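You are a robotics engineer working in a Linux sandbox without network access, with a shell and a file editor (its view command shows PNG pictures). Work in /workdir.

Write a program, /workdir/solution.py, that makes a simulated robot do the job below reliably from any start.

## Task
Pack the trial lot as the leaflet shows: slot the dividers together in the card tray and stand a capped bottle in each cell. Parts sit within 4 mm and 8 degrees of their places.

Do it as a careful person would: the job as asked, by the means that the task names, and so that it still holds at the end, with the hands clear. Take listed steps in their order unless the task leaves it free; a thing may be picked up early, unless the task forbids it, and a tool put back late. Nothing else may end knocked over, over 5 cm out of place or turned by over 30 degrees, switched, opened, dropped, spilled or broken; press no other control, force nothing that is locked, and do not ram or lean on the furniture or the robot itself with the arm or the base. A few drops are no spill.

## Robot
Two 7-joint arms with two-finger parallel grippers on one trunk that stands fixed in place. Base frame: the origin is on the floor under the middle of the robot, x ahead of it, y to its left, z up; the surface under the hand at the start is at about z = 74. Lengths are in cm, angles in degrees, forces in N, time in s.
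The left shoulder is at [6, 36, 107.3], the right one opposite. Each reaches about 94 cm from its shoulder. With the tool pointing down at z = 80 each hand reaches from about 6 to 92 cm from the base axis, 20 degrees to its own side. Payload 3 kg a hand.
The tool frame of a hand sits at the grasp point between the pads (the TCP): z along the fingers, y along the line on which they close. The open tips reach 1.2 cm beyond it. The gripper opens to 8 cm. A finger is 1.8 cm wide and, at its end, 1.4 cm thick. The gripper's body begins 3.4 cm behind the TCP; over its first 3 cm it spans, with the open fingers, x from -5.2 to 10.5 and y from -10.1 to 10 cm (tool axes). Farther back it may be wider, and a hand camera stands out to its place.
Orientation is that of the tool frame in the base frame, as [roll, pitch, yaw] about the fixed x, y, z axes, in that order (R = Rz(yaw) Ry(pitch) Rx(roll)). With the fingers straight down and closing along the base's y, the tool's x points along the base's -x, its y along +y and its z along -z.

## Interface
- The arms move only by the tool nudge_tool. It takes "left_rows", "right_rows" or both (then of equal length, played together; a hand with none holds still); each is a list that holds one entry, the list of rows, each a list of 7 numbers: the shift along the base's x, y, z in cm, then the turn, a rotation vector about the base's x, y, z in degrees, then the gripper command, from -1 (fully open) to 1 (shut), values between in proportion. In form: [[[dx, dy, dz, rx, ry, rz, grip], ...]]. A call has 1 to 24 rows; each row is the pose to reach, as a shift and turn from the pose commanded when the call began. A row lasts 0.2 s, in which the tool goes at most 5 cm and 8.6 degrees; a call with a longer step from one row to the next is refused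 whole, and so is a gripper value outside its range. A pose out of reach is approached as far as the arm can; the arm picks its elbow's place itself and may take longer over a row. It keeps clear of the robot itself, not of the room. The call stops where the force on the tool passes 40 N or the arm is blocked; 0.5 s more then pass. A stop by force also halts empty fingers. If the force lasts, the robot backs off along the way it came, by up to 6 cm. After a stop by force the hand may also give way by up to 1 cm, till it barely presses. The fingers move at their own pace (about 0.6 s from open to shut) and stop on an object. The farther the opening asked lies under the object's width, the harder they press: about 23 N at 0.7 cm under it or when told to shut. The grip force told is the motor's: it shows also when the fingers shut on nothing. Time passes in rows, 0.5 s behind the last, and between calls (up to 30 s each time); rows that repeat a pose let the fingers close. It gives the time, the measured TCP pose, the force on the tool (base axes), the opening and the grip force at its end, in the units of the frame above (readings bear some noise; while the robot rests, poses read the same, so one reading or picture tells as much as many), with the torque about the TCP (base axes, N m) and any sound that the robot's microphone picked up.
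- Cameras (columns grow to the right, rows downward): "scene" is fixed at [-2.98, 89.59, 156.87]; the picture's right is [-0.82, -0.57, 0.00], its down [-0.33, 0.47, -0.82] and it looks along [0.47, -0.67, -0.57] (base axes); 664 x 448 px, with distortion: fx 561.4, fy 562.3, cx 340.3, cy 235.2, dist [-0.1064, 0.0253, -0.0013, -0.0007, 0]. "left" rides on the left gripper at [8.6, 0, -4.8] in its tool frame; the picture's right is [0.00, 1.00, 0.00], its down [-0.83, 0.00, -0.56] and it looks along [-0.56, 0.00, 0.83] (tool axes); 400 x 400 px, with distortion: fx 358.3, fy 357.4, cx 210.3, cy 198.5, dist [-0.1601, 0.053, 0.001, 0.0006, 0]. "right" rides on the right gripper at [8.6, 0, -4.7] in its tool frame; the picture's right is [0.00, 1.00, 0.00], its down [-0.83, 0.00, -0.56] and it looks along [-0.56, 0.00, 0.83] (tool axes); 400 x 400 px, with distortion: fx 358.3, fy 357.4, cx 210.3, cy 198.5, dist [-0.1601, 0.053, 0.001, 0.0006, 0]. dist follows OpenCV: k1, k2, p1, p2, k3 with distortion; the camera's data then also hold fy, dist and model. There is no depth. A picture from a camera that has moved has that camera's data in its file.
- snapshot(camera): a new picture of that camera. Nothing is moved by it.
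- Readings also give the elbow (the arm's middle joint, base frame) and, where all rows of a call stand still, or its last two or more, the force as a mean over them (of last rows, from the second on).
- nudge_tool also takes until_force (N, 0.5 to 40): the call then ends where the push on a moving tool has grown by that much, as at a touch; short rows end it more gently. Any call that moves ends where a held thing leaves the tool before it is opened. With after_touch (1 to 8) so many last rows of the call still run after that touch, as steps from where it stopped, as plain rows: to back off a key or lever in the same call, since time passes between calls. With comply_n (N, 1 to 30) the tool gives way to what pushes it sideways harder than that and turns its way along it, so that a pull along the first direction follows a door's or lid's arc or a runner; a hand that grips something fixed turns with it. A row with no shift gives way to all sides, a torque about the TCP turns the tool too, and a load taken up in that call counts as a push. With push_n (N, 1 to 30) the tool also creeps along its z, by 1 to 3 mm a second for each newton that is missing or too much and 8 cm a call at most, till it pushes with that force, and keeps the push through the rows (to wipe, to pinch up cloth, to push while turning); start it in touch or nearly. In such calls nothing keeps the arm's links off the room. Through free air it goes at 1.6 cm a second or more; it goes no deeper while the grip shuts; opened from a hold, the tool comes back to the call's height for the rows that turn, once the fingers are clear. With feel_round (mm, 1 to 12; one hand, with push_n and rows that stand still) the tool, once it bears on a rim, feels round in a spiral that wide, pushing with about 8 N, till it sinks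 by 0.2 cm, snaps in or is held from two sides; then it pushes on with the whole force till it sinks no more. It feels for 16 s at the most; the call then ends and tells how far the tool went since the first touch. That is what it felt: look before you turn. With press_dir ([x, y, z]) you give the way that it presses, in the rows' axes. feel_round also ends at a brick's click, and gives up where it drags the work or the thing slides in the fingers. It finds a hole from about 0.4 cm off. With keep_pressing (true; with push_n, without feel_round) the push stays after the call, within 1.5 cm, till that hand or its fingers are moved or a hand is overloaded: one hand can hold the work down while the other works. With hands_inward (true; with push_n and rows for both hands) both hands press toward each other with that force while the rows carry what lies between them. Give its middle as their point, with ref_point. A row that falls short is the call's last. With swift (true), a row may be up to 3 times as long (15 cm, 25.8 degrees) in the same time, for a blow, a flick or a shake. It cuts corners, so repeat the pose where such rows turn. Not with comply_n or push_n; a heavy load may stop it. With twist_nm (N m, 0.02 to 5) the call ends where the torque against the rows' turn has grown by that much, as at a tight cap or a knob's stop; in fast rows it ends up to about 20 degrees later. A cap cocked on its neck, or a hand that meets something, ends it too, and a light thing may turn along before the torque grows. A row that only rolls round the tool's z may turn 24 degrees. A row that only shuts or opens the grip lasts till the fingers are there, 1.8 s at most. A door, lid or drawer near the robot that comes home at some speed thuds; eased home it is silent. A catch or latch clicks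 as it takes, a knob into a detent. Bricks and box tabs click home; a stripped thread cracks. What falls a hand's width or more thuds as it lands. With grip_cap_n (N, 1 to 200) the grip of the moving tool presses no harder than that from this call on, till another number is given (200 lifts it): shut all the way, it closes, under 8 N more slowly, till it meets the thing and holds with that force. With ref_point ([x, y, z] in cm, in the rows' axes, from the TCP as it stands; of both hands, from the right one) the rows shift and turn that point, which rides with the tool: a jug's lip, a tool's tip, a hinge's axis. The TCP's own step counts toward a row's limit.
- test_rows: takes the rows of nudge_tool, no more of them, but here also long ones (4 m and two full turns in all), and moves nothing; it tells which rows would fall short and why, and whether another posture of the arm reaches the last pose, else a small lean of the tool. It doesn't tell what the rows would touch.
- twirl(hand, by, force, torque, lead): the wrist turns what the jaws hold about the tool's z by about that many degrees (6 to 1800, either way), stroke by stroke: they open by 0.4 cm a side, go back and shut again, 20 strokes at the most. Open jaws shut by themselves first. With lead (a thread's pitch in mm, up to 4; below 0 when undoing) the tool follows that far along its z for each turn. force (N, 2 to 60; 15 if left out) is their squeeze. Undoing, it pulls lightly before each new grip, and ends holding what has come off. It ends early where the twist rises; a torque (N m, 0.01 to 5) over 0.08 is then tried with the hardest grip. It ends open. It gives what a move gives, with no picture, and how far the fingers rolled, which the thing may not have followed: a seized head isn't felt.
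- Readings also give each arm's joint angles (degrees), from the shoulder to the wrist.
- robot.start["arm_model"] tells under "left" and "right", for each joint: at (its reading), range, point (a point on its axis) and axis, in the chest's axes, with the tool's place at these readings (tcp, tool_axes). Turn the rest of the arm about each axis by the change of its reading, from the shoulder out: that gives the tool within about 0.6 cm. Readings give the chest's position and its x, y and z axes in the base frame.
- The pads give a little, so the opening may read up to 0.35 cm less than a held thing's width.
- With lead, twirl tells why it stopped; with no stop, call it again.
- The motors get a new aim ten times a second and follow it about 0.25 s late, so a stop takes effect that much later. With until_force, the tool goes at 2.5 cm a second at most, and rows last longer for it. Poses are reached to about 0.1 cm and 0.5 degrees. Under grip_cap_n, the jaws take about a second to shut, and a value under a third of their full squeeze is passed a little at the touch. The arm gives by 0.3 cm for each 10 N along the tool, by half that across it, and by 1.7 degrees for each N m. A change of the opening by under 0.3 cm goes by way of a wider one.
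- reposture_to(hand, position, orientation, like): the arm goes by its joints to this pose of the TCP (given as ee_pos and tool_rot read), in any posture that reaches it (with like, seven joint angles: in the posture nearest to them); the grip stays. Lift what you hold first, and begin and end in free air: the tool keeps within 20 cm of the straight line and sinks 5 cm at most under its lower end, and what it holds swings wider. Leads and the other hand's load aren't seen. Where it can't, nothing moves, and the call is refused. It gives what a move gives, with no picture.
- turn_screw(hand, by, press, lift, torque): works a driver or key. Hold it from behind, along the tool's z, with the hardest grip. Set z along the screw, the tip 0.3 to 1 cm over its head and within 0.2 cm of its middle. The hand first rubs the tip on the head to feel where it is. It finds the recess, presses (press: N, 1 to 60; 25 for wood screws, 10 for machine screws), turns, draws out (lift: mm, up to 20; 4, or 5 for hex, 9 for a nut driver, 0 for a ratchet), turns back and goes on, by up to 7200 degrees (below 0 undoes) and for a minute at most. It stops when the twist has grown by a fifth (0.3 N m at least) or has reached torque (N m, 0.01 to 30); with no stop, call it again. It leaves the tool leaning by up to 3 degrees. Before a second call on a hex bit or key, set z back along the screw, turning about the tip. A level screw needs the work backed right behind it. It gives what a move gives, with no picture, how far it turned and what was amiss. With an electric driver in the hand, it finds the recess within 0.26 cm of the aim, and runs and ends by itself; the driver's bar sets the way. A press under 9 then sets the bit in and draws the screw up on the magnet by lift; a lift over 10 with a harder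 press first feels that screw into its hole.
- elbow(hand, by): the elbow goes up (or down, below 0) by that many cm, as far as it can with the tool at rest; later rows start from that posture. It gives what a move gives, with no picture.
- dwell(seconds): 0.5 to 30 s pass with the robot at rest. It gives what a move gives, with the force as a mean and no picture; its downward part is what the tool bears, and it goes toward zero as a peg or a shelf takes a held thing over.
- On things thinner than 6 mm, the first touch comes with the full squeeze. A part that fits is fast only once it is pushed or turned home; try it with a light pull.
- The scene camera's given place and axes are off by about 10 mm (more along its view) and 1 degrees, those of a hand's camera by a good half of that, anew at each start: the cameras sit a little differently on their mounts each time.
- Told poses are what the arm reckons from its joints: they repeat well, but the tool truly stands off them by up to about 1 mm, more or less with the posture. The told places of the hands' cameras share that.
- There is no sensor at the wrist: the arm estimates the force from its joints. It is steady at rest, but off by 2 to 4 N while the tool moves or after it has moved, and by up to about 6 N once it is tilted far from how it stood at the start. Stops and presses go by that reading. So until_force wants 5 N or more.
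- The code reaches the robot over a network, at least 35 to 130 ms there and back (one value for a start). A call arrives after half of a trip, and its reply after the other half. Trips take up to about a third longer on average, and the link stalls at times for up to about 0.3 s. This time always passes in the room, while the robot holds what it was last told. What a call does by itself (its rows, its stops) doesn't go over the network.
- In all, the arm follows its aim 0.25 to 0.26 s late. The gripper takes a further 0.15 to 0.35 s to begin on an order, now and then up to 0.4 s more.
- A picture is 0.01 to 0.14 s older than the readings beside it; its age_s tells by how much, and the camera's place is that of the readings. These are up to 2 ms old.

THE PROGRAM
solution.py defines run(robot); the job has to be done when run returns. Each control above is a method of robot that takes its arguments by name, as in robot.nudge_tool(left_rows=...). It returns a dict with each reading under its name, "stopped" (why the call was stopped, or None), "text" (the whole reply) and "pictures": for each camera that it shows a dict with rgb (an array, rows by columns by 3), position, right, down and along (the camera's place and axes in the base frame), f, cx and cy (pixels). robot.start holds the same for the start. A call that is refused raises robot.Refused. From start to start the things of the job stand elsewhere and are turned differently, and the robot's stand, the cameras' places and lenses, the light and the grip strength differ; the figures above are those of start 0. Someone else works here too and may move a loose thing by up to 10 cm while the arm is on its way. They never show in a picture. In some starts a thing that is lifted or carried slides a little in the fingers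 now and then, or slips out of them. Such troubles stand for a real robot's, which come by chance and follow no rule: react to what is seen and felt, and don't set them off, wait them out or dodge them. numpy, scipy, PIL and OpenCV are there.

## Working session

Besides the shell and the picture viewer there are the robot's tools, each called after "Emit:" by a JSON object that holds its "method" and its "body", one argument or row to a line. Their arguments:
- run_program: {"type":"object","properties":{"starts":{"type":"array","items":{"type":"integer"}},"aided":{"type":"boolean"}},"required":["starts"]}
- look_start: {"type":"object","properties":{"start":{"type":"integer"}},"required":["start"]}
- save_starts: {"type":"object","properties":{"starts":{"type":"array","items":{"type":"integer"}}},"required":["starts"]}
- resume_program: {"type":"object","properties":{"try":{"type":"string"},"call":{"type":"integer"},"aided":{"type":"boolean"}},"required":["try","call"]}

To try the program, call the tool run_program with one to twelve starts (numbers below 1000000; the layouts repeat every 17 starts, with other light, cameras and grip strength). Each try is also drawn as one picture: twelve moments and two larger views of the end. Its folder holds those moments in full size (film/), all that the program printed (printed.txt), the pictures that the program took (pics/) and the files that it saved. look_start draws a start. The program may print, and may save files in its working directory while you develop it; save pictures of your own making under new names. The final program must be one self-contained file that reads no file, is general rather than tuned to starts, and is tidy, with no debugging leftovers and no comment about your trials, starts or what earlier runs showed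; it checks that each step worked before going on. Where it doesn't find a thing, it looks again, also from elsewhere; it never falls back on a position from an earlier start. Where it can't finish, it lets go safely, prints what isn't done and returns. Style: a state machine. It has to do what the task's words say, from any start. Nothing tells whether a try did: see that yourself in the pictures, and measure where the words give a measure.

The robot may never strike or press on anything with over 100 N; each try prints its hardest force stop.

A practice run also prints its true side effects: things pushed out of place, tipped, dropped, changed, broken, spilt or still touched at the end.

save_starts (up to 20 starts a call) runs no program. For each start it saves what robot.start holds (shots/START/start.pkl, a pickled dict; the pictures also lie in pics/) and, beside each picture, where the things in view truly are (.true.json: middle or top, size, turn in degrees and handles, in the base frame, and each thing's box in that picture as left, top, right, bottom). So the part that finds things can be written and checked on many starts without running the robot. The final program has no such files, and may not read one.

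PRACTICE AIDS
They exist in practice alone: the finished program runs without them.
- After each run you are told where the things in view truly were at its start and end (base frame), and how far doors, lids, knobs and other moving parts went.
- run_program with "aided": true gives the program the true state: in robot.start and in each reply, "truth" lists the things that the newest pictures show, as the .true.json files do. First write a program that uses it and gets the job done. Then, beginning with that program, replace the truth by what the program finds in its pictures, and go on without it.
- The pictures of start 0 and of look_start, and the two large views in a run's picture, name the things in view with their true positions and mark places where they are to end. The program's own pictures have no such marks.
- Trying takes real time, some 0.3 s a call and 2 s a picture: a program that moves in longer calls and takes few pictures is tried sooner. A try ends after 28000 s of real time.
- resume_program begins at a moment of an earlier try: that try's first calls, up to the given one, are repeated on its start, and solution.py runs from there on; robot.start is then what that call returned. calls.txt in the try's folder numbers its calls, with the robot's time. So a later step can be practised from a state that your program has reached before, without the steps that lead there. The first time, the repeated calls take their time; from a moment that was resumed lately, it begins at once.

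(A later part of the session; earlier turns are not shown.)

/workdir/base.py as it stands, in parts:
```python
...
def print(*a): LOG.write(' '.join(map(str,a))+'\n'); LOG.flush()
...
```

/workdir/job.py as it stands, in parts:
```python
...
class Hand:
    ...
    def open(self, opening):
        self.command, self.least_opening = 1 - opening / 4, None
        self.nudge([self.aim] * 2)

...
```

Emit:
{"method": "run_program", "body": {
  "starts": [100,101,102,103,104,105,106,107,108,109,110,111],
  "aided": false
}}

```text
start 100: the program ran to its end; ended at 703 s after 467 calls; force stops 0; side effects: none; picture: runs/019_start100/film.png
truly, at the start (base frame, cm): card tray middle [64.0, -10.0, 77.4], turned -90.0 degrees; short divider middle [48.8, 24.6, 77.7], turned -92.0 degrees; short divider middle [52.4, 24.5, 77.7], turned -92.0 degrees; short divider middle [56.0, 24.3, 77.7], turned -92.0 degrees; long divider middle [59.6, 24.2, 77.7], turned -92.0 degrees; long divider middle [63.2, 24.1, 77.7], turned -92.0 degrees; capped bottle middle [50.7, -9.9, 78.6], turned 23.0 degrees; capped bottle middle [49.4, -44.6, 78.4], turned -120.0 degrees; capped bottle middle [53.6, -30.9, 78.4], turned -172.0 degrees; capped bottle middle [79.0, 0.8, 78.5], turned -118.0 degrees; capped bottle middle [46.2, -32.5, 78.4], turned 167.0 degrees; capped bottle middle [65.9, -60.6, 78.4], turned -35.0 degrees; capped bottle middle [60.6, -36.9, 78.4], turned -173.0 degrees; capped bottle middle [87.5, -34.9, 78.4], turned -35.0 degrees; capped bottle middle [67.4, -29.1, 78.4], turned -118.0 degrees; capped bottle middle [51.1, -23.7, 78.6], turned -73.0 degrees
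truly, at the end (base frame, cm): card tray middle [64.2, -10.1, 77.4], turned -89.0 degrees; short divider middle [64.4, -15.4, 77.5], turned -179.0 degrees; short divider middle [64.3, -10.1, 77.5], turned 1.0 degrees; short divider middle [64.2, -4.9, 77.5], turned 1.0 degrees; long divider middle [61.6, -10.2, 77.5], turned -89.0 degrees; long divider middle [66.9, -10.1, 77.5], turned -89.0 degrees; capped bottle middle [58.9, -2.3, 79.0], turned -76.0 degrees; capped bottle middle [64.3, -7.4, 79.0], turned -98.0 degrees; capped bottle middle [59.1, -18.1, 79.0], turned 165.0 degrees; capped bottle middle [64.3, -2.4, 79.0], turned -118.0 degrees; capped bottle middle [59.1, -12.8, 79.0], turned -169.0 degrees; capped bottle middle [69.7, -17.9, 79.0], turned -35.0 degrees; capped bottle middle [64.4, -12.7, 79.0], turned -151.0 degrees; capped bottle middle [64.3, -17.8, 79.0], turned -12.0 degrees; capped bottle middle [69.6, -12.6, 79.0], turned -95.0 degrees; capped bottle middle [59.0, -7.6, 79.0], turned -73.0 degrees
The five dividers and twelve bottles are in the tray.

start 101: the program ran to its end; ended at 684 s after 450 calls; force stops 0; side effects: none; picture: runs/019_start101/film.png
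truly, at the start (base frame, cm): card tray middle [59.4, 10.9, 77.4], turned -13.0 degrees; short divider middle [49.2, 38.3, 77.7], turned -75.0 degrees; short divider middle [52.7, 39.2, 77.7], turned -75.0 degrees; short divider middle [56.2, 40.2, 77.7], turned -75.0 degrees; long divider middle [59.7, 41.1, 77.7], turned -75.0 degrees; long divider middle [63.1, 42.0, 77.7], turned -75.0 degrees; capped bottle middle [43.8, -25.4, 78.4], turned 120.0 degrees; capped bottle middle [58.8, -28.4, 78.4], turned -130.0 degrees; capped bottle middle [70.3, -34.1, 78.4], turned -15.0 degrees; capped bottle middle [39.0, 7.0, 78.4], turned 38.0 degrees; capped bottle middle [42.8, -40.1, 78.4], turned 144.0 degrees; capped bottle middle [67.4, -15.6, 78.4], turned -154.0 degrees; capped bottle middle [56.2, -9.6, 78.6], turned 162.0 degrees; capped bottle middle [43.4, -16.5, 78.4], turned 134.0 degrees; capped bottle middle [78.0, -31.2, 78.4], turned -78.0 degrees; capped bottle middle [57.8, -19.7, 78.4], turned -26.0 degrees
truly, at the end (base frame, cm): card tray middle [59.4, 10.8, 77.4], turned -13.0 degrees; short divider middle [54.3, 12.0, 77.5], turned -103.0 degrees; short divider middle [59.4, 10.7, 77.5], turned -104.0 degrees; short divider middle [64.5, 9.5, 77.5], turned -103.0 degrees; long divider middle [58.8, 8.2, 77.5], turned -14.0 degrees; long divider middle [60.0, 13.3, 77.5], turned -13.0 degrees; capped bottle middle [50.6, 7.6, 79.0], turned 119.0 degrees; capped bottle middle [58.2, 16.5, 79.0], turned -130.0 degrees; capped bottle middle [60.9, 5.1, 79.0], turned -15.0 degrees; capped bottle middle [68.4, 14.1, 79.0], turned 38.0 degrees; capped bottle middle [53.1, 17.7, 79.0], turned 144.0 degrees; capped bottle middle [62.1, 10.2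, 79.0], turned -154.0 degrees; capped bottle middle [66.0, 3.8, 79.0], turned 162.0 degrees; capped bottle middle [51.9, 12.6, 79.0], turned 134.0 degrees; capped bottle middle [63.3, 15.3, 79.0], turned -78.0 degrees; capped bottle middle [57.1, 11.4, 79.0], turned -25.0 degrees
The five dividers and twelve bottles are in the tray.

start 102: the program ran to its end; ended at 690 s after 441 calls; force stops 0; side effects: none; picture: runs/019_start102/film.png
truly, at the start (base frame, cm): card tray middle [55.8, -2.1, 77.4], turned -76.0 degrees; short divider middle [54.3, 34.0, 77.7], turned -125.0 degrees; short divider middle [57.2, 32.0, 77.7], turned -125.0 degrees; short divider middle [60.2, 29.9, 77.7], turned -125.0 degrees; long divider middle [63.1, 27.8, 77.7], turned -125.0 degrees; long divider middle [66.1, 25.7, 77.7], turned -125.0 degrees; capped bottle middle [68.7, -28.7, 78.4], turned -97.0 degrees; capped bottle middle [49.2, -25.3, 78.4], turned -100.0 degrees; capped bottle middle [50.8, -42.1, 78.4], turned -82.0 degrees; capped bottle middle [58.8, -54.7, 78.4], turned 163.0 degrees; capped bottle middle [61.6, -37.2, 78.4], turned 2.0 degrees; capped bottle middle [69.5, -51.9, 78.4], turned 97.0 degrees; capped bottle middle [73.9, -14.4, 78.6], turned 38.0 degrees; capped bottle middle [86.3, -50.4, 78.4], turned 153.0 degrees; capped bottle middle [75.5, -32.3, 78.4], turned -9.0 degrees; capped bottle middle [83.5, -35.9, 78.4], turned -80.0 degrees
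truly, at the end (base frame, cm): card tray middle [56.0, -2.0, 77.4], turned -76.0 degrees; short divider middle [54.8, 3.1, 77.5], turned -166.0 degrees; short divider middle [56.0, -1.9, 77.5], turned -166.0 degrees; short divider middle [57.3, -7.0, 77.5], turned -166.0 degrees; long divider middle [53.5, -2.6, 77.5], turned -76.0 degrees; long divider middle [58.6, -1.3, 77.5], turned -76.0 degrees; capped bottle middle [54.2, 5.7, 79.0], turned -74.0 degrees; capped bottle middle [49.1, 4.5, 79.0], turned -77.0 degrees; capped bottle middle [51.5, -5.6, 79.0], turned -37.0 degrees; capped bottle middle [52.8, -10.9, 79.0], turned -152.0 degrees; capped bottle middle [55.3, 0.6, 79.0], turned 25.0 degrees; capped bottle middle [56.7, -4.5, 79.0], turned 141.0 degrees; capped bottle middle [59.3, 7.0, 79.0], turned 61.0 degrees; capped bottle middle [57.9, -9.5, 79.0], turned -162.0 degrees; capped bottle middle [61.7, -3.1, 79.0], turned 35.0 degrees; capped bottle middle [60.6, 1.9, 79.0], turned -58.0 degrees
The five dividers and twelve bottles are in the tray.

start 103: the program ran to its end; ended at 669 s after 429 calls; force stops 0; side effects: none; picture: runs/019_start103/film.png
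truly, at the start (base frame, cm): card tray middle [62.9, 11.4, 77.4], turned -90.0 degrees; short divider middle [50.8, 37.6, 77.7], turned -80.0 degrees; short divider middle [54.4, 38.3, 77.7], turned -80.0 degrees; short divider middle [57.9, 38.9, 77.7], turned -80.0 degrees; long divider middle [61.5, 39.5, 77.7], turned -80.0 degrees; long divider middle [65.0, 40.1, 77.7], turned -80.0 degrees; capped bottle middle [48.5, 18.2, 78.5], turned -148.0 degrees; capped bottle middle [61.7, -12.3, 78.4], turned -23.0 degrees; capped bottle middle [51.3, -35.1, 78.4], turned 139.0 degrees; capped bottle middle [47.5, -3.9, 78.4], turned 158.0 degrees; capped bottle middle [85.7, -23.8, 78.4], turned -116.0 degrees; capped bottle middle [65.2, -25.8, 78.4], turned -66.0 degrees; capped bottle middle [68.4, -37.4, 78.4], turned -100.0 degrees; capped bottle middle [53.2, -15.5, 78.4], turned -84.0 degrees; capped bottle middle [73.1, -23.3, 78.4], turned 35.0 degrees; capped bottle middle [80.5, 4.7, 78.4], turned -84.0 degrees
truly, at the end (base frame, cm): card tray middle [63.3, 11.4, 77.4], turned -90.0 degrees; short divider middle [63.3, 6.2, 77.5], turned 0.0 degrees; short divider middle [63.3, 11.4, 77.5], turned 0.0 degrees; short divider middle [63.4, 16.6, 77.5], turned -1.0 degrees; long divider middle [60.6, 11.4, 77.5], turned -90.0 degrees; long divider middle [65.9, 11.4, 77.5], turned -90.0 degrees; capped bottle middle [58.1, 19.2, 79.0], turned -148.0 degrees; capped bottle middle [58.1, 8.9, 79.0], turned -24.0 degrees; capped bottle middle [58.1, 3.6, 79.0], turned 162.0 degrees; capped bottle middle [68.7, 19.1, 79.0], turned 157.0 degrees; capped bottle middle [68.6, 14.0, 79.0], turned -93.0 degrees; capped bottle middle [63.3, 3.6, 79.0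], turned -66.0 degrees; capped bottle middle [63.4, 8.8, 79.0], turned -78.0 degrees; capped bottle middle [58.1, 14.1, 79.0], turned -83.0 degrees; capped bottle middle [63.4, 14.1, 79.0], turned 35.0 degrees; capped bottle middle [63.3, 19.2, 79.0], turned -84.0 degrees
The five dividers and twelve bottles are in the tray.

start 104: the program ran to its end; ended at 1031 s after 688 calls; force stops 0; side effects: none; picture: runs/019_start104/film.png
truly, at the start (base frame, cm): card tray middle [80.8, 5.2, 77.4], turned -89.0 degrees; short divider middle [63.8, 30.9, 77.7], turned -82.0 degrees; short divider middle [67.3, 31.4, 77.7], turned -82.0 degrees; short divider middle [70.9, 31.9, 77.7], turned -82.0 degrees; long divider middle [74.5, 32.4, 77.7], turned -82.0 degrees; long divider middle [78.0, 32.9, 77.7], turned -82.0 degrees; capped bottle middle [86.4, -15.4, 78.4], turned 55.0 degrees; capped bottle middle [54.1, -39.1, 78.4], turned 151.0 degrees; capped bottle middle [74.7, -30.5, 78.4], turned -26.0 degrees; capped bottle middle [52.4, -11.1, 78.4], turned 164.0 degrees; capped bottle middle [83.4, -38.4, 78.4], turned 142.0 degrees; capped bottle middle [65.0, -48.4, 78.4], turned -88.0 degrees; capped bottle middle [63.9, -7.1, 78.6], turned -103.0 degrees; capped bottle middle [73.3, -22.8, 78.4], turned 75.0 degrees; capped bottle middle [67.4, -39.8, 78.4], turned 146.0 degrees; capped bottle middle [64.2, 5.3, 78.6], turned -20.0 degrees
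truly, at the end (base frame, cm): card tray middle [77.8, 5.1, 77.4], turned -88.0 degrees; short divider middle [78.0, -0.1, 77.5], turned -179.0 degrees; short divider middle [77.8, 5.2, 77.5], turned 2.0 degrees; short divider middle [77.6, 10.4, 77.5], turned 1.0 degrees; long divider middle [75.2, 5.1, 77.5], turned -88.0 degrees; long divider middle [80.4, 5.2, 77.5], turned -88.0 degrees; capped bottle middle [72.9, -2.7, 79.0], turned 61.0 degrees; capped bottle middle [72.4, 13.0, 79.0], turned 174.0 degrees; capped bottle middle [72.8, 2.4, 79.0], turned -4.0 degrees; capped bottle middle [82.9, 13.1, 79.0], turned -173.0 degrees; capped bottle middle [78.2, -2.6, 79.0], turned 164.0 degrees; capped bottle middle [83.4, -2.6, 79.0], turned -66.0 degrees; capped bottle middle [77.6, 13.0, 79.0], turned -100.0 degrees; capped bottle middle [83.2, 2.8, 79.0], turned 75.0 degrees; capped bottle middle [72.5, 7.7, 79.0], turned 169.0 degrees; capped bottle middle [77.7, 7.8, 79.0], turned -21.0 degrees
The five dividers and twelve bottles are in the tray.

start 105: the program ran to its end; ended at 676 s after 437 calls; force stops 0; side effects: none; picture: runs/019_start105/film.png
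truly, at the start (base frame, cm): card tray middle [78.4, 2.6, 77.4], turned -178.0 degrees; short divider middle [69.6, 23.5, 77.7], turned -88.0 degrees; short divider middle [73.2, 23.6, 77.7], turned -88.0 degrees; short divider middle [76.8, 23.7, 77.7], turned -88.0 degrees; long divider middle [80.4, 23.9, 77.7], turned -88.0 degrees; long divider middle [84.0, 24.0, 77.7], turned -88.0 degrees; capped bottle middle [56.9, 7.5, 78.6], turned 17.0 degrees; capped bottle middle [52.8, -55.9, 78.4], turned 167.0 degrees; capped bottle middle [60.9, -21.7, 78.6], turned -155.0 degrees; capped bottle middle [69.2, -39.1, 78.4], turned -139.0 degrees; capped bottle middle [90.3, -47.6, 78.4], turned -75.0 degrees; capped bottle middle [55.9, -29.4, 78.4], turned 152.0 degrees; capped bottle middle [74.0, -12.5, 78.6], turned 179.0 degrees; capped bottle middle [59.4, -9.6, 78.6], turned -162.0 degrees; capped bottle middle [73.9, -23.2, 78.5], turned 10.0 degrees; capped bottle middle [80.7, -31.9, 78.4], turned -83.0 degrees
truly, at the end (base frame, cm): card tray middle [74.8, 4.0, 77.4], turned -179.0 degrees; short divider middle [69.7, 3.9, 77.5], turned -89.0 degrees; short divider middle [74.9, 4.0, 77.5], turned -88.0 degrees; short divider middle [80.1, 4.2, 77.5], turned -88.0 degrees; long divider middle [74.8, 6.6, 77.5], turned 1.0 degrees; long divider middle [74.9, 1.4, 77.5], turned 1.0 degrees; capped bottle middle [77.4, 9.4, 79.0], turned 17.0 degrees; capped bottle middle [67.2, 3.8, 79.0], turned -148.0 degrees; capped bottle middle [82.6, 9.4, 79.0], turned -133.0 degrees; capped bottle middle [67.2, -1.3, 79.0], turned -116.0 degrees; capped bottle middle [82.8, 4.3, 79.0], turned -31.0 degrees; capped bottle middle [66.9, 9.1, 79.0], turned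 152.0 degrees; capped bottle middle [72.1, 9.3, 79.0], turned 179.0 degrees; capped bottle middle [77.6, 4.1, 79.0], turned -161.0 degrees; capped bottle middle [72.3, 4.0, 79.0], turned 10.0 degrees; capped bottle middle [77.7, -1.1, 79.0], turned -60.0 degrees
The five dividers and twelve bottles are in the tray.

start 106: the program ran to its end; ended at 720 s after 464 calls; force stops 0; side effects: none; picture: runs/019_start106/film.png
truly, at the start (base frame, cm): card tray middle [51.7, 0.5, 77.4], turned -120.0 degrees; short divider middle [34.2, 28.3, 77.7], turned -83.0 degrees; short divider middle [37.8, 28.8, 77.7], turned -83.0 degrees; short divider middle [41.3, 29.2, 77.7], turned -83.0 degrees; long divider middle [44.9, 29.7, 77.7], turned -83.0 degrees; long divider middle [48.5, 30.1, 77.7], turned -83.0 degrees; capped bottle middle [40.8, -55.2, 78.4], turned -88.0 degrees; capped bottle middle [43.9, -25.2, 78.4], turned -134.0 degrees; capped bottle middle [33.8, -35.2, 78.4], turned -71.0 degrees; capped bottle middle [62.4, -32.1, 78.4], turned 61.0 degrees; capped bottle middle [34.2, -25.9, 78.4], turned -169.0 degrees; capped bottle middle [53.8, -18.4, 78.6], turned 9.0 degrees; capped bottle middle [63.9, -47.3, 78.4], turned 134.0 degrees; capped bottle middle [54.9, -40.0, 78.4], turned -111.0 degrees; capped bottle middle [35.2, -44.0, 78.4], turned -55.0 degrees; capped bottle middle [81.3, -32.8, 78.4], turned -161.0 degrees
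truly, at the end (base frame, cm): card tray middle [52.0, 0.3, 77.4], turned -120.0 degrees; short divider middle [49.5, -4.2, 77.5], turned -29.0 degrees; short divider middle [52.0, 0.4, 77.5], turned -30.0 degrees; short divider middle [54.7, 5.0, 77.5], turned -29.0 degrees; long divider middle [49.8, 1.7, 77.5], turned -120.0 degrees; long divider middle [54.3, -0.9, 77.5], turned -120.0 degrees; capped bottle middle [43.6, -3.9, 79.0], turned -65.0 degrees; capped bottle middle [48.2, -6.3, 79.0], turned -134.0 degrees; capped bottle middle [48.9, 5.1, 79.0], turned -71.0 degrees; capped bottle middle [51.4, 9.9, 79.0], turned -154.0 degrees; capped bottle middle [58.0, 0.1, 79.0], turned 61.0 degrees; capped bottle middle [46.2, 0.6, 79.0], turned -169.0 degrees; capped bottle middle [53.5, 2.8, 79.0], turned -13.0 degrees; capped bottle middle [60.5, 4.7, 79.0], turned 134.0 degrees; capped bottle middle [55.4, -4.5, 79.0], turned -110.0 degrees; capped bottle middle [50.9, -1.9, 79.0], turned -32.0 degrees
The five dividers and twelve bottles are in the tray.

start 107: the program ran to its end; ended at 674 s after 428 calls; force stops 0; side effects: none; picture: runs/019_start107/film.png
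truly, at the start (base frame, cm): card tray middle [58.9, 5.7, 77.4], turned -95.0 degrees; short divider middle [61.1, 32.9, 77.7], turned -61.0 degrees; short divider middle [64.3, 34.6, 77.7], turned -61.0 degrees; short divider middle [67.4, 36.4, 77.7], turned -61.0 degrees; long divider middle [70.6, 38.2, 77.7], turned -61.0 degrees; long divider middle [73.7, 39.9, 77.7], turned -61.0 degrees; capped bottle middle [48.9, -36.8, 78.4], turned -27.0 degrees; capped bottle middle [49.7, -16.7, 78.4], turned 157.0 degrees; capped bottle middle [42.1, -8.5, 78.4], turned 75.0 degrees; capped bottle middle [40.7, 1.3, 78.4], turned -104.0 degrees; capped bottle middle [66.6, -28.3, 78.4], turned 52.0 degrees; capped bottle middle [57.6, -33.9, 78.4], turned -9.0 degrees; capped bottle middle [73.7, 5.5, 78.5], turned -34.0 degrees; capped bottle middle [48.7, -46.7, 78.4], turned 163.0 degrees; capped bottle middle [86.4, -30.3, 78.4], turned 41.0 degrees; capped bottle middle [44.3, -25.2, 78.4], turned 37.0 degrees
truly, at the end (base frame, cm): card tray middle [59.1, 5.7, 77.4], turned -95.0 degrees; short divider middle [59.7, 10.9, 77.5], turned -5.0 degrees; short divider middle [59.2, 5.7, 77.5], turned -5.0 degrees; short divider middle [58.7, 0.5, 77.5], turned -6.0 degrees; long divider middle [56.5, 5.9, 77.5], turned -95.0 degrees; long divider middle [61.8, 5.5, 77.5], turned -95.0 degrees; capped bottle middle [59.5, 8.5, 79.0], turned -5.0 degrees; capped bottle middle [53.3, -1.5, 79.0], turned 158.0 degrees; capped bottle middle [54.2, 8.8, 79.0], turned 75.0 degrees; capped bottle middle [54.8, 13.9, 79.0], turned -104.0 degrees; capped bottle middle [63.7, -2.5, 79.0], turned 53.0 degrees; capped bottle middle [58.5, -2.1, 79.0], turned -9.0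 degrees; capped bottle middle [59.9, 13.4, 79.0], turned -34.0 degrees; capped bottle middle [59.0, 3.2, 79.0], turned -174.0 degrees; capped bottle middle [64.7, 7.9, 79.0], turned 64.0 degrees; capped bottle middle [53.8, 3.6, 79.0], turned 37.0 degrees
The five dividers and twelve bottles are in the tray.

start 108: the program ran to its end; ended at 690 s after 432 calls; force stops 0; side effects: none; picture: runs/019_start108/film.png
truly, at the start (base frame, cm): card tray middle [47.8, 17.7, 77.4], turned 172.0 degrees; short divider middle [53.9, 42.4, 77.7], turned -86.0 degrees; short divider middle [57.4, 42.7, 77.7], turned -86.0 degrees; short divider middle [61.0, 43.0, 77.7], turned -86.0 degrees; long divider middle [64.6, 43.2, 77.7], turned -86.0 degrees; long divider middle [68.2, 43.5, 77.7], turned -86.0 degrees; capped bottle middle [40.7, -32.1, 78.4], turned 20.0 degrees; capped bottle middle [36.6, 0.9, 78.4], turned -50.0 degrees; capped bottle middle [49.4, -35.5, 78.4], turned 62.0 degrees; capped bottle middle [45.9, -11.8, 78.4], turned 68.0 degrees; capped bottle middle [47.3, -22.0, 78.4], turned 179.0 degrees; capped bottle middle [40.6, -23.7, 78.4], turned 78.0 degrees; capped bottle middle [57.8, -37.9, 78.4], turned 58.0 degrees; capped bottle middle [56.2, -24.8, 78.4], turned -81.0 degrees; capped bottle middle [62.5, -14.1, 78.4], turned -26.0 degrees; capped bottle middle [72.3, 6.5, 78.4], turned -144.0 degrees
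truly, at the end (base frame, cm): card tray middle [48.1, 17.8, 77.4], turned 172.0 degrees; short divider middle [42.9, 18.5, 77.5], turned -98.0 degrees; short divider middle [48.2, 17.8, 77.5], turned -98.0 degrees; short divider middle [53.4, 17.1, 77.5], turned -98.0 degrees; long divider middle [48.5, 20.4, 77.5], turned -8.0 degrees; long divider middle [47.8, 15.2, 77.5], turned -8.0 degrees; capped bottle middle [39.7, 13.8, 79.0], turned 20.0 degrees; capped bottle middle [55.2, 11.5, 79.0], turned -49.0 degrees; capped bottle middle [45.6, 18.3, 79.0], turned 62.0 degrees; capped bottle middle [41.1, 24.1, 79.0], turned 69.0 degrees; capped bottle middle [44.9, 13.1, 79.0], turned 180.0 degrees; capped bottle middle [40.5, 18.9, 79.0], turned 78.0 degrees; capped bottle middle [46.4, 23.4, 79.0], turned 81.0 degrees; capped bottle middle [50.1, 12.4, 79.0], turned -81.0 degrees; capped bottle middle [50.9, 17.4, 79.0], turned -26.0 degrees; capped bottle middle [55.9, 16.6, 79.0], turned -166.0 degrees
The five dividers and twelve bottles are in the tray.

start 109: the program ran to its end; ended at 694 s after 447 calls; force stops 0; side effects: none; picture: runs/019_start109/film.png
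truly, at the start (base frame, cm): card tray middle [57.0, 3.4, 77.4], turned 91.0 degrees; short divider middle [44.2, 25.1, 77.7], turned -65.0 degrees; short divider middle [47.5, 26.6, 77.7], turned -65.0 degrees; short divider middle [50.7, 28.1, 77.7], turned -65.0 degrees; long divider middle [54.0, 29.6, 77.7], turned -65.0 degrees; long divider middle [57.3, 31.1, 77.7], turned -65.0 degrees; capped bottle middle [38.0, 6.9, 78.4], turned -28.0 degrees; capped bottle middle [50.0, -31.2, 78.4], turned -99.0 degrees; capped bottle middle [41.2, -23.0, 78.4], turned -96.0 degrees; capped bottle middle [41.6, -6.8, 78.6], turned 180.0 degrees; capped bottle middle [56.0, -19.4, 78.4], turned 176.0 degrees; capped bottle middle [61.4, -39.1, 78.4], turned 114.0 degrees; capped bottle middle [48.0, -21.1, 78.4], turned -97.0 degrees; capped bottle middle [40.0, -35.8, 78.4], turned 39.0 degrees; capped bottle middle [70.2, -20.4, 78.4], turned -94.0 degrees; capped bottle middle [46.0, -47.1, 78.4], turned -55.0 degrees
truly, at the end (base frame, cm): card tray middle [57.3, 3.3, 77.4], turned 91.0 degrees; short divider middle [57.4, -1.9, 77.5], turned 2.0 degrees; short divider middle [57.3, 3.4, 77.5], turned 2.0 degrees; short divider middle [57.2, 8.6, 77.5], turned 2.0 degrees; long divider middle [54.7, 3.3, 77.5], turned -89.0 degrees; long divider middle [60.0, 3.4, 77.5], turned -89.0 degrees; capped bottle middle [51.9, 11.0, 79.0], turned -28.0 degrees; capped bottle middle [57.4, 0.7, 79.0], turned -77.0 degrees; capped bottle middle [52.1, 5.9, 79.0], turned -96.0 degrees; capped bottle middle [57.2, 11.1, 79.0], turned -158.0 degrees; capped bottle middle [62.4, 11.3, 79.0], turned 176.0 degrees; capped bottle middle [62.8, -4.2, 79.0], turned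 136.0 degrees; capped bottle middle [57.3, 6.1, 79.0], turned -97.0 degrees; capped bottle middle [52.1, 0.6, 79.0], turned 61.0 degrees; capped bottle middle [62.6, 1.0, 79.0], turned -84.0 degrees; capped bottle middle [57.5, -4.5, 79.0], turned -11.0 degrees
The five dividers and twelve bottles are in the tray.

start 110: the program ran to its end; ended at 687 s after 430 calls; force stops 0; side effects: none; picture: runs/019_start110/film.png
truly, at the start (base frame, cm): card tray middle [60.8, 9.5, 77.4], turned -113.0 degrees; short divider middle [48.4, 31.9, 77.7], turned -57.0 degrees; short divider middle [51.5, 33.8, 77.7], turned -57.0 degrees; short divider middle [54.5, 35.8, 77.7], turned -57.0 degrees; long divider middle [57.5, 37.7, 77.7], turned -57.0 degrees; long divider middle [60.5, 39.7, 77.7], turned -57.0 degrees; capped bottle middle [40.2, 11.8, 78.4], turned -82.0 degrees; capped bottle middle [45.3, -30.4, 78.4], turned 151.0 degrees; capped bottle middle [61.9, -28.1, 78.4], turned -88.0 degrees; capped bottle middle [48.9, -16.4, 78.4], turned 33.0 degrees; capped bottle middle [59.7, -20.2, 78.4], turned 155.0 degrees; capped bottle middle [51.9, -40.9, 78.4], turned 61.0 degrees; capped bottle middle [56.7, -10.1, 78.6], turned 176.0 degrees; capped bottle middle [42.4, -44.8, 78.4], turned 6.0 degrees; capped bottle middle [70.7, -39.4, 78.4], turned -23.0 degrees; capped bottle middle [76.9, -13.3, 78.4], turned 31.0 degrees
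truly, at the end (base frame, cm): card tray middle [61.2, 9.3, 77.4], turned -112.0 degrees; short divider middle [59.3, 4.5, 77.5], turned -22.0 degrees; short divider middle [61.2, 9.3, 77.5], turned -23.0 degrees; short divider middle [63.3, 14.1, 77.5], turned -22.0 degrees; long divider middle [58.8, 10.3, 77.5], turned -113.0 degrees; long divider middle [63.7, 8.3, 77.5], turned -112.0 degrees; capped bottle middle [59.5, 18.5, 79.0], turned -82.0 degrees; capped bottle middle [53.5, 4.1, 79.0], turned 151.0 degrees; capped bottle middle [60.4, 6.9, 79.0], turned -88.0 degrees; capped bottle middle [55.5, 9.0, 79.0], turned 10.0 degrees; capped bottle middle [69.1, 14.5, 79.0], turned 155.0 degrees; capped bottle middle [58.3, 2.1, 79.0], turned 61.0 degrees; capped bottle middle [64.2, 16.5, 79.0], turned 176.0 degrees; capped bottle middle [57.4, 13.8, 79.0], turned 6.0 degrees; capped bottle middle [63.1, 0.2, 79.0], turned -23.0 degrees; capped bottle middle [67.1, 9.7, 79.0], turned 31.0 degrees
The five dividers and twelve bottles are in the tray.

start 111: the program ran to its end; ended at 1015 s after 649 calls; force stops 0; side effects: none; picture: runs/019_start111/film.png
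truly, at the start (base frame, cm): card tray middle [57.1, 11.6, 77.4], turned 89.0 degrees; short divider middle [58.4, 43.9, 77.7], turned -94.0 degrees; short divider middle [62.0, 43.6, 77.7], turned -94.0 degrees; short divider middle [65.6, 43.4, 77.7], turned -94.0 degrees; long divider middle [69.2, 43.2, 77.7], turned -94.0 degrees; long divider middle [72.8, 42.9, 77.7], turned -94.0 degrees; capped bottle middle [42.1, -9.1, 78.4], turned 128.0 degrees; capped bottle middle [43.4, 10.2, 78.5], turned 12.0 degrees; capped bottle middle [50.8, -34.8, 78.4], turned -1.0 degrees; capped bottle middle [81.1, -26.6, 78.4], turned 155.0 degrees; capped bottle middle [71.5, -21.1, 78.4], turned 26.0 degrees; capped bottle middle [42.3, -17.2, 78.4], turned -165.0 degrees; capped bottle middle [75.6, 19.0, 78.4], turned -162.0 degrees; capped bottle middle [51.0, -16.8, 78.4], turned 35.0 degrees; capped bottle middle [67.3, -33.7, 78.4], turned 85.0 degrees; capped bottle middle [78.6, -7.9, 78.4], turned -46.0 degrees
truly, at the end (base frame, cm): card tray middle [57.3, 11.7, 77.4], turned 90.0 degrees; short divider middle [57.3, 17.0, 77.5], turned 0.0 degrees; short divider middle [57.3, 11.7, 77.5], turned 0.0 degrees; short divider middle [57.3, 6.5, 77.5], turned 0.0 degrees; long divider middle [54.7, 11.7, 77.5], turned -90.0 degrees; long divider middle [59.9, 11.7, 77.5], turned -90.0 degrees; capped bottle middle [57.3, 19.5, 79.0], turned 150.0 degrees; capped bottle middle [52.1, 19.5, 79.0], turned 12.0 degrees; capped bottle middle [57.4, 9.1, 79.0], turned 19.0 degrees; capped bottle middle [52.2, 3.9, 79.0], turned -82.0 degrees; capped bottle middle [62.7, 9.2, 79.0], turned 27.0 degrees; capped bottle middle [52.2, 14.5, 79.0], turned -164.0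 degrees; capped bottle middle [62.7, 19.4, 79.0], turned -161.0 degrees; capped bottle middle [52.1, 9.2, 79.0], turned 79.0 degrees; capped bottle middle [62.6, 4.0, 79.0], turned 108.0 degrees; capped bottle middle [62.7, 14.4, 79.0], turned -23.0 degrees
The five dividers and twelve bottles are in the tray.
```

```bash
cd /workdir && ls runs/019_start104 runs/019_start104/film && cat runs/019_start104/printed.txt | cut -c1-300 | head; python3 -c "
from PIL import Image
im=Image.open('runs/019_start104/film.png'); print(im.size)
"; for s in runs/019_start*; do echo $s $(grep -c "left the tool" $s/calls.txt) $(grep -c dwell $s/calls.txt); done; head -5 runs/019_start104/calls.txt | cut -c1-250; ls runs/019_start104/pics | head -8; ls runs/019_start104/pics | wc -l
```

```text
runs/019_start104:
calls.txt
film
film.png
pics
printed.txt
solution.py

runs/019_start104/film:
00_0s.png
01_33s.png
02_75s.png
03_116s.png
04_165s.png
05_234s.png
06_367s.png
07_509s.png
08_664s.png
09_780s.png
10_914s.png
11_1031s.png
The five dividers and twelve bottles are in the tray.
(1280, 1000)
runs/019_start100 0 1
runs/019_start101 0 1
runs/019_start102 0 1
runs/019_start103 0 0
runs/019_start104 0 4
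runs/019_start105 0 0
runs/019_start106 0 1
runs/019_start107 0 0
runs/019_start108 0 0
runs/019_start109 0 1
runs/019_start110 0 0
runs/019_start111 0 5
1 3.6 s nudge_tool
2 6.5 s nudge_tool
3 6.6 s test_rows
4 8.8 s nudge_tool
5 8.8 s snapshot
000_left.json
000_left.png
000_right.json
000_right.png
000_scene.json
000_scene.png
006_left.json
006_left.png
372
```

View /workdir/runs/019_start104/film.png

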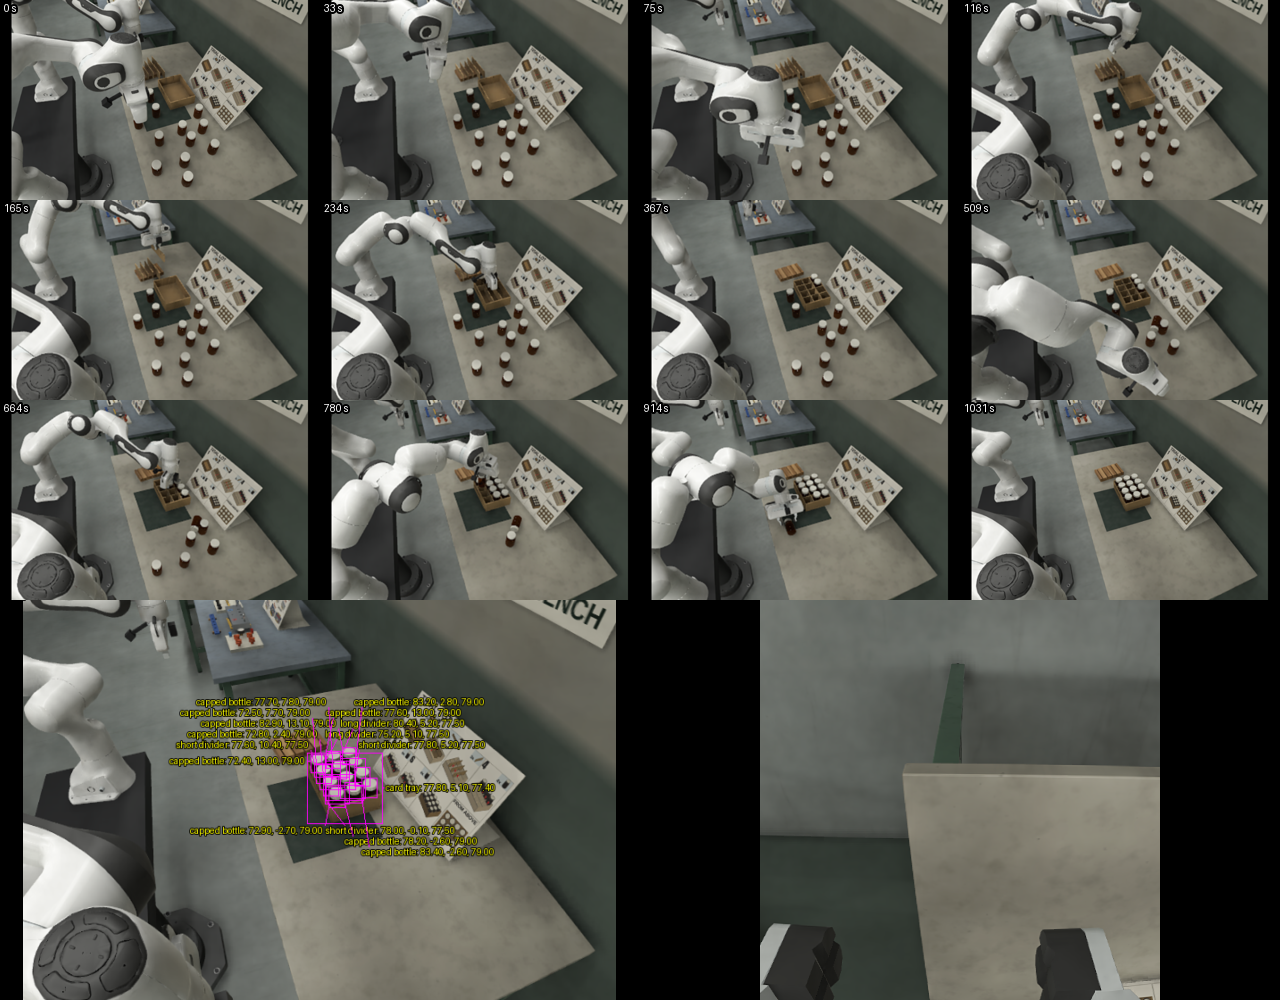

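```bash
cd /workdir && cat > tmp/ends.py <<'EOF'
import sys, glob, os, cv2, numpy as np
run = sys.argv[1]; ims = []
for d in sorted(glob.glob(f'runs/{run}_start*')):
    pics = sorted([p for p in glob.glob(d + '/pics/*.png')], key=lambda p: int(os.path.basename(p).split('_')[0]))
    im = cv2.imread(pics[-1]); cv2.putText(im, d.split('_')[1], (5, 18), 0, 0.6, (0, 255, 255), 2); ims.append(im)
while len(ims) % 4: ims.append(np.zeros_like(ims[0]))
cv2.imwrite(f'tmp/ends_{run}.png', np.vstack([np.hstack(ims[k:k + 4]) for k in range(0, len(ims), 4)]))
EOF
python3 tmp/ends.py 019
cat > tmp/meas.py <<'EOF'
import sys, numpy as np
# per line: start | tray x y yaw | s x y yaw ... | l x y yaw ... | b x y ...
for line in open(sys.argv[1]):
    name, tray, s, l, b = line.split('|'); f = lambda t, n: np.array(t.split(), float).reshape(-1, n)
    x, y, yaw = f(tray, 3)[0]; c, sn = np.cos(np.radians(yaw)), np.sin(np.radians(yaw)); R = np.array([[c, -sn], [sn, c]])
    loc = lambda p: (p[:, :2] - (x, y)) @ R
    off = lambda p, g: np.linalg.norm(loc(p)[:, None] - np.array(g)[None], axis=2).min(axis=1).max()
    s, l, b = f(s, 3), f(l, 3), f(b, 2)
    cells = [(5.25 * k, 5.26 * r) for k in (-1.5, -.5, .5, 1.5) for r in (-1, 0, 1)]
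    ang = max(np.abs((s[:, 2] - yaw) % 180 - 90).max(), np.abs((l[:, 2] - yaw + 90) % 180 - 90).max())
    print(name, 'worst mm: short %.1f long %.1f bottle %.1f; turn %.0f deg' % (10 * off(s, [(5.25 * k, 0) for k in (-1, 0, 1)]), 10 * off(l, [(0, 2.63), (0, -2.63)]), 10 * off(b, cells), ang))
EOF
cat > tmp/e019.txt <<'EOF'
100|64.2 -10.1 -89|64.4 -15.4 -179 64.3 -10.1 1 64.2 -4.9 1|61.6 -10.2 -89 66.9 -10.1 -89|58.9 -2.3 64.3 -7.4 59.1 -18.1 64.3 -2.4 59.1 -12.8 69.7 -17.9 64.4 -12.7 64.3 -17.8 69.6 -12.6 59.0 -7.6
101|59.4 10.8 -13|54.3 12.0 -103 59.4 10.7 -104 64.5 9.5 -103|58.8 8.2 -14 60.0 13.3 -13|50.6 7.6 58.2 16.5 60.9 5.1 68.4 14.1 53.1 17.7 62.1 10.2 66.0 3.8 51.9 12.6 63.3 15.3 57.1 11.4
102|56.0 -2.0 -76|54.8 3.1 -166 56.0 -1.9 -166 57.3 -7.0 -166|53.5 -2.6 -76 58.6 -1.3 -76|54.2 5.7 49.1 4.5 51.5 -5.6 52.8 -10.9 55.3 0.6 56.7 -4.5 59.3 7.0 57.9 -9.5 61.7 -3.1 60.6 1.9
103|63.3 11.4 -90|63.3 6.2 0 63.3 11.4 0 63.4 16.6 -1|60.6 11.4 -90 65.9 11.4 -90|58.1 19.2 58.1 8.9 58.1 3.6 68.7 19.1 68.6 14.0 63.3 3.6 63.4 8.8 58.1 14.1 63.4 14.1 63.3 19.2
104|77.8 5.1 -88|78.0 -0.1 -179 77.8 5.2 2 77.6 10.4 1|75.2 5.1 -88 80.4 5.2 -88|72.9 -2.7 72.4 13.0 72.8 2.4 82.9 13.1 78.2 -2.6 83.4 -2.6 77.6 13.0 83.2 2.8 72.5 7.7 77.7 7.8
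105|74.8 4.0 -179|69.7 3.9 -89 74.9 4.0 -88 80.1 4.2 -88|74.8 6.6 1 74.9 1.4 1|77.4 9.4 67.2 3.8 82.6 9.4 67.2 -1.3 82.8 4.3 66.9 9.1 72.1 9.3 77.6 4.1 72.3 4.0 77.7 -1.1
106|52.0 0.3 -120|49.5 -4.2 -29 52.0 0.4 -30 54.7 5.0 -29|49.8 1.7 -120 54.3 -0.9 -120|43.6 -3.9 48.2 -6.3 48.9 5.1 51.4 9.9 58.0 0.1 46.2 0.6 53.5 2.8 60.5 4.7 55.4 -4.5 50.9 -1.9
107|59.1 5.7 -95|59.7 10.9 -5 59.2 5.7 -5 58.7 0.5 -6|56.5 5.9 -95 61.8 5.5 -95|59.5 8.5 53.3 -1.5 54.2 8.8 54.8 13.9 63.7 -2.5 58.5 -2.1 59.9 13.4 59.0 3.2 64.7 7.9 53.8 3.6
108|48.1 17.8 172|42.9 18.5 -98 48.2 17.8 -98 53.4 17.1 -98|48.5 20.4 -8 47.8 15.2 -8|39.7 13.8 55.2 11.5 45.6 18.3 41.1 24.1 44.9 13.1 40.5 18.9 46.4 23.4 50.1 12.4 50.9 17.4 55.9 16.6
109|57.3 3.3 91|57.4 -1.9 2 57.3 3.4 2 57.2 8.6 2|54.7 3.3 -89 60.0 3.4 -89|51.9 11.0 57.4 0.7 52.1 5.9 57.2 11.1 62.4 11.3 62.8 -4.2 57.3 6.1 52.1 0.6 62.6 1.0 57.5 -4.5
110|61.2 9.3 -112|59.3 4.5 -22 61.2 9.3 -23 63.3 14.1 -22|58.8 10.3 -113 63.7 8.3 -112|59.5 18.5 53.5 4.1 60.4 6.9 55.5 9.0 69.1 14.5 58.3 2.1 64.2 16.5 57.4 13.8 63.1 0.2 67.1 9.7
111|57.3 11.7 90|57.3 17.0 0 57.3 11.7 0 57.3 6.5 0|54.7 11.7 -90 59.9 11.7 -90|57.3 19.5 52.1 19.5 57.4 9.1 52.2 3.9 62.7 9.2 52.2 14.5 62.7 19.4 52.1 9.2 62.6 4.0 62.7 14.4
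EOF
python3 tmp/meas.py tmp/e019.txt
```

```text
100 worst mm: short 1.2 long 0.8 bottle 2.9; turn 0 deg
101 worst mm: short 1.2 long 0.6 bottle 2.6; turn 1 deg
102 worst mm: short 1.0 long 0.8 bottle 2.2; turn 0 deg
103 worst mm: short 1.1 long 0.7 bottle 2.2; turn 1 deg
104 worst mm: short 1.0 long 1.0 bottle 2.7; turn 1 deg
105 worst mm: short 1.5 long 0.6 bottle 2.8; turn 1 deg
106 worst mm: short 1.7 long 1.2 bottle 2.9; turn 1 deg
107 worst mm: short 1.5 long 0.9 bottle 2.7; turn 1 deg
108 worst mm: short 1.1 long 0.7 bottle 2.2; turn 0 deg
109 worst mm: short 1.0 long 0.9 bottle 3.0; turn 1 deg
110 worst mm: short 1.5 long 0.6 bottle 2.4; turn 1 deg
111 worst mm: short 0.5 long 0.3 bottle 2.4; turn 0 deg
```

View /workdir/tmp/ends_019.png

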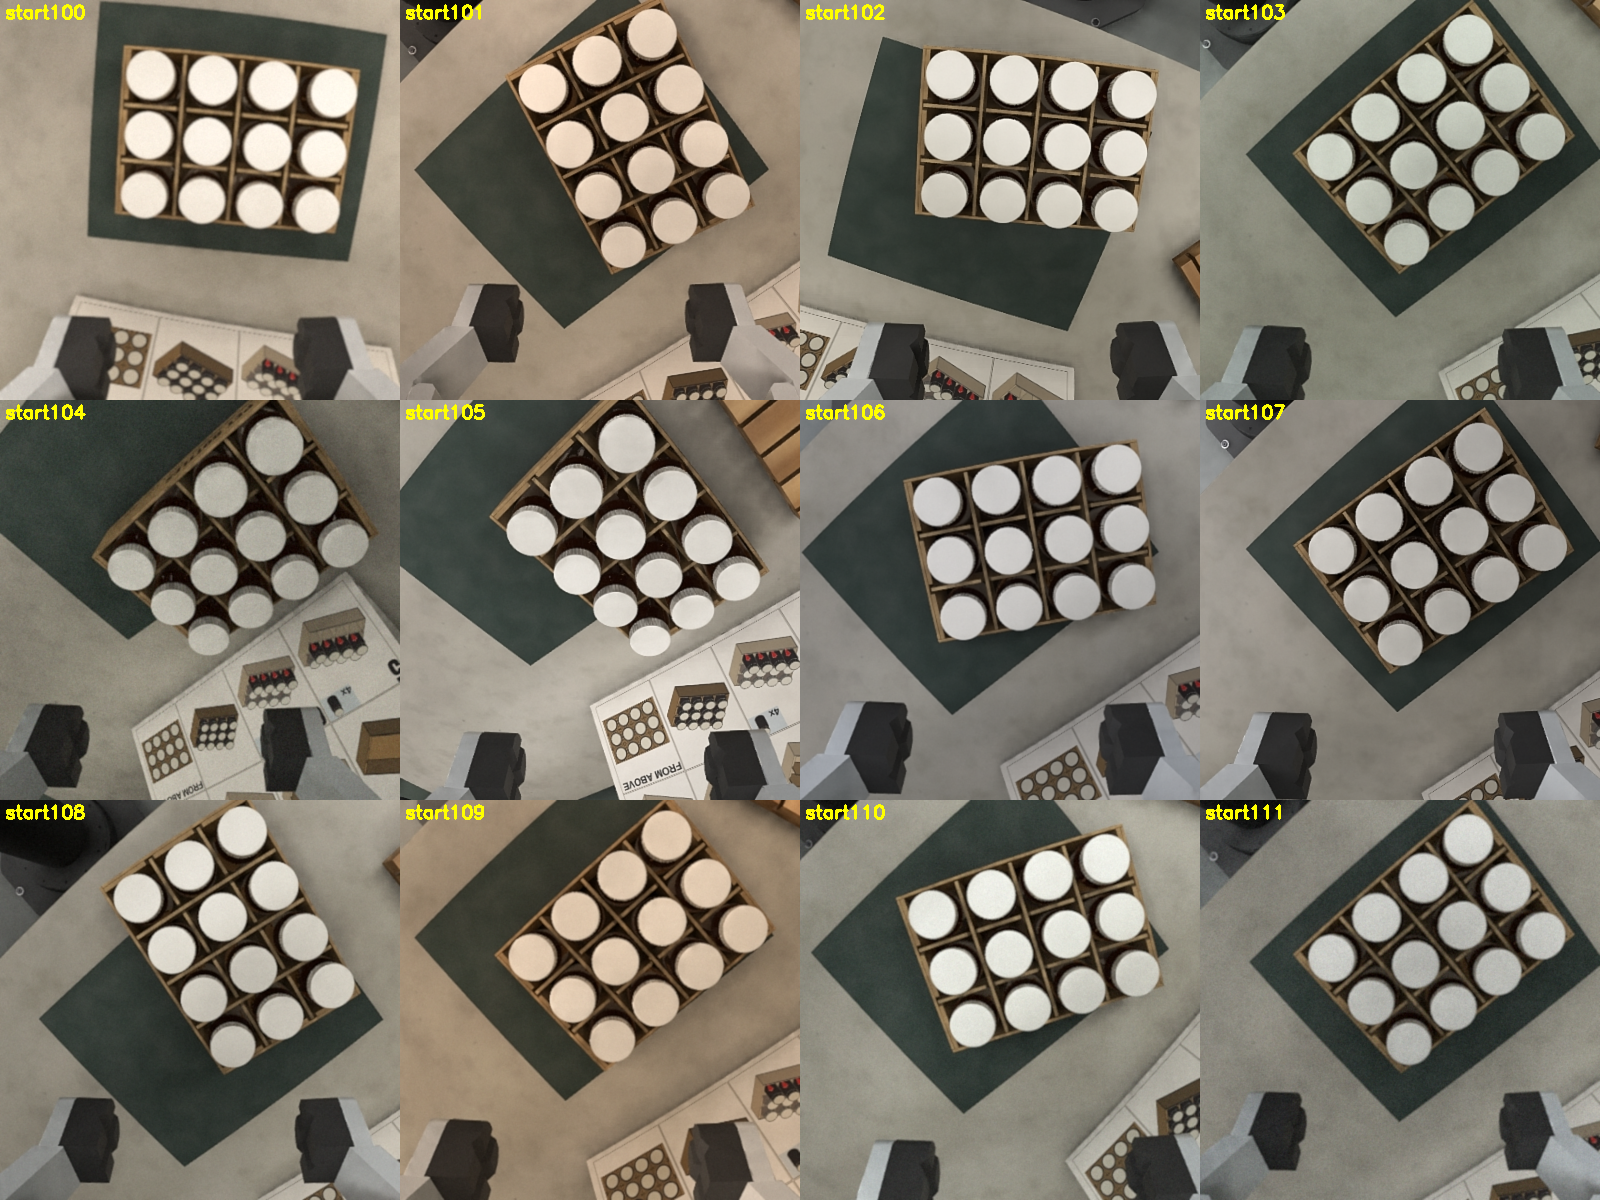

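```bash
cd /workdir && cat > tmp/events.py <<'EOF'
"""for each dwell of a run: the last 2 pictures before it and the 2 after it"""
import sys, glob, os, cv2, numpy as np
rows = []
for d in [d for a in sys.argv[2:] for d in sorted(glob.glob(f'runs/{a}'))]:
    calls = [l.split() for l in open(d + '/calls.txt')]
    pics = sorted([p for p in glob.glob(d + '/pics/*.png') if not os.path.basename(p).startswith('000')], key=lambda p: int(os.path.basename(p).split('_')[0]))
    snaps = [i for i, c in enumerate(calls) if c[3] == 'snapshot']
    assert len(snaps) == len(pics), (len(snaps), len(pics))
    for i, c in enumerate(calls):
        if c[3] == 'dwell':
            k = sum(s < i for s in snaps); row = []
            print(d, c[1], 'before:', ' '.join(f"{x[1]}{x[3][0]}" for x in calls[i - 9:i]))
            for j in (k - 2, k - 1, k, k + 1, k + 2):
                im = cv2.resize(cv2.imread(pics[j]), (300, 300)); cv2.putText(im, f"{d.split('_')[1][5:]} {calls[snaps[j]][1]}" + (' after' if j >= k else ''), (5, 18), 0, 0.55, (0, 255, 255), 2); row.append(im)
            rows.append(np.hstack(row))
for n in range(0, len(rows), 5): cv2.imwrite(f'{sys.argv[1]}_{n // 5}.png', np.vstack(rows[n:n + 5]))
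EOF
python3 tmp/events.py tmp/ev19 '019_start10[0126]' 019_start109 019_start111 019_start104
```

```text
runs/019_start100 603.8 before: 589.8n 589.9s 592.4n 594.0n 596.5n 596.5s 598.5n 599.7n 601.2n
runs/019_start101 284.8 before: 271.7t 273.3n 276.0n 276.1s 277.9n 277.9s 279.8n 280.9n 282.3n
runs/019_start102 642.1 before: 628.7t 630.1n 633.0n 633.1s 635.1n 635.2s 637.0n 638.2n 639.5n
runs/019_start106 537.4 before: 524.4t 525.7n 528.5n 528.6s 530.5n 530.6s 532.4n 533.6n 534.8n
runs/019_start109 328.1 before: 314.6t 315.8n 319.0n 319.1s 321.0n 321.1s 322.9n 324.1n 325.5n
runs/019_start111 361.0 before: 344.4n 344.5s 347.1n 348.6n 351.1n 351.2s 355.4n 356.5n 358.4n
runs/019_start111 506.7 before: 491.4n 491.5s 494.1n 496.0n 498.6n 498.6s 501.5n 502.6n 504.2n
runs/019_start111 582.4 before: 568.7n 568.7s 570.5n 570.5s 573.3n 574.9n 576.8n 578.2n 579.9n
runs/019_start111 827.4 before: 813.3n 813.3s 814.9n 814.9s 817.7n 819.3n 821.6n 823.1n 824.9n
runs/019_start111 945.3 before: 930.6n 930.6s 933.2n 934.8n 937.3n 937.3s 939.9n 941.0n 942.7n
runs/019_start104 473.9 before: 459.5n 459.6s 461.5n 461.6s 464.3n 465.8n 468.4n 469.6n 471.4n
runs/019_start104 601.0 before: 587.7n 587.7s 589.4n 589.4s 592.0n 593.6n 595.5n 596.9n 598.5n
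runs/019_start104 846.5 before: 826.4n 828.0n 831.4n 831.4s 835.9n 837.2n 840.6n 842.4n 844.0n
runs/019_start104 923.7 before: 909.5n 909.5s 911.2n 911.2s 914.0n 915.6n 917.9n 919.5n 921.2n
```

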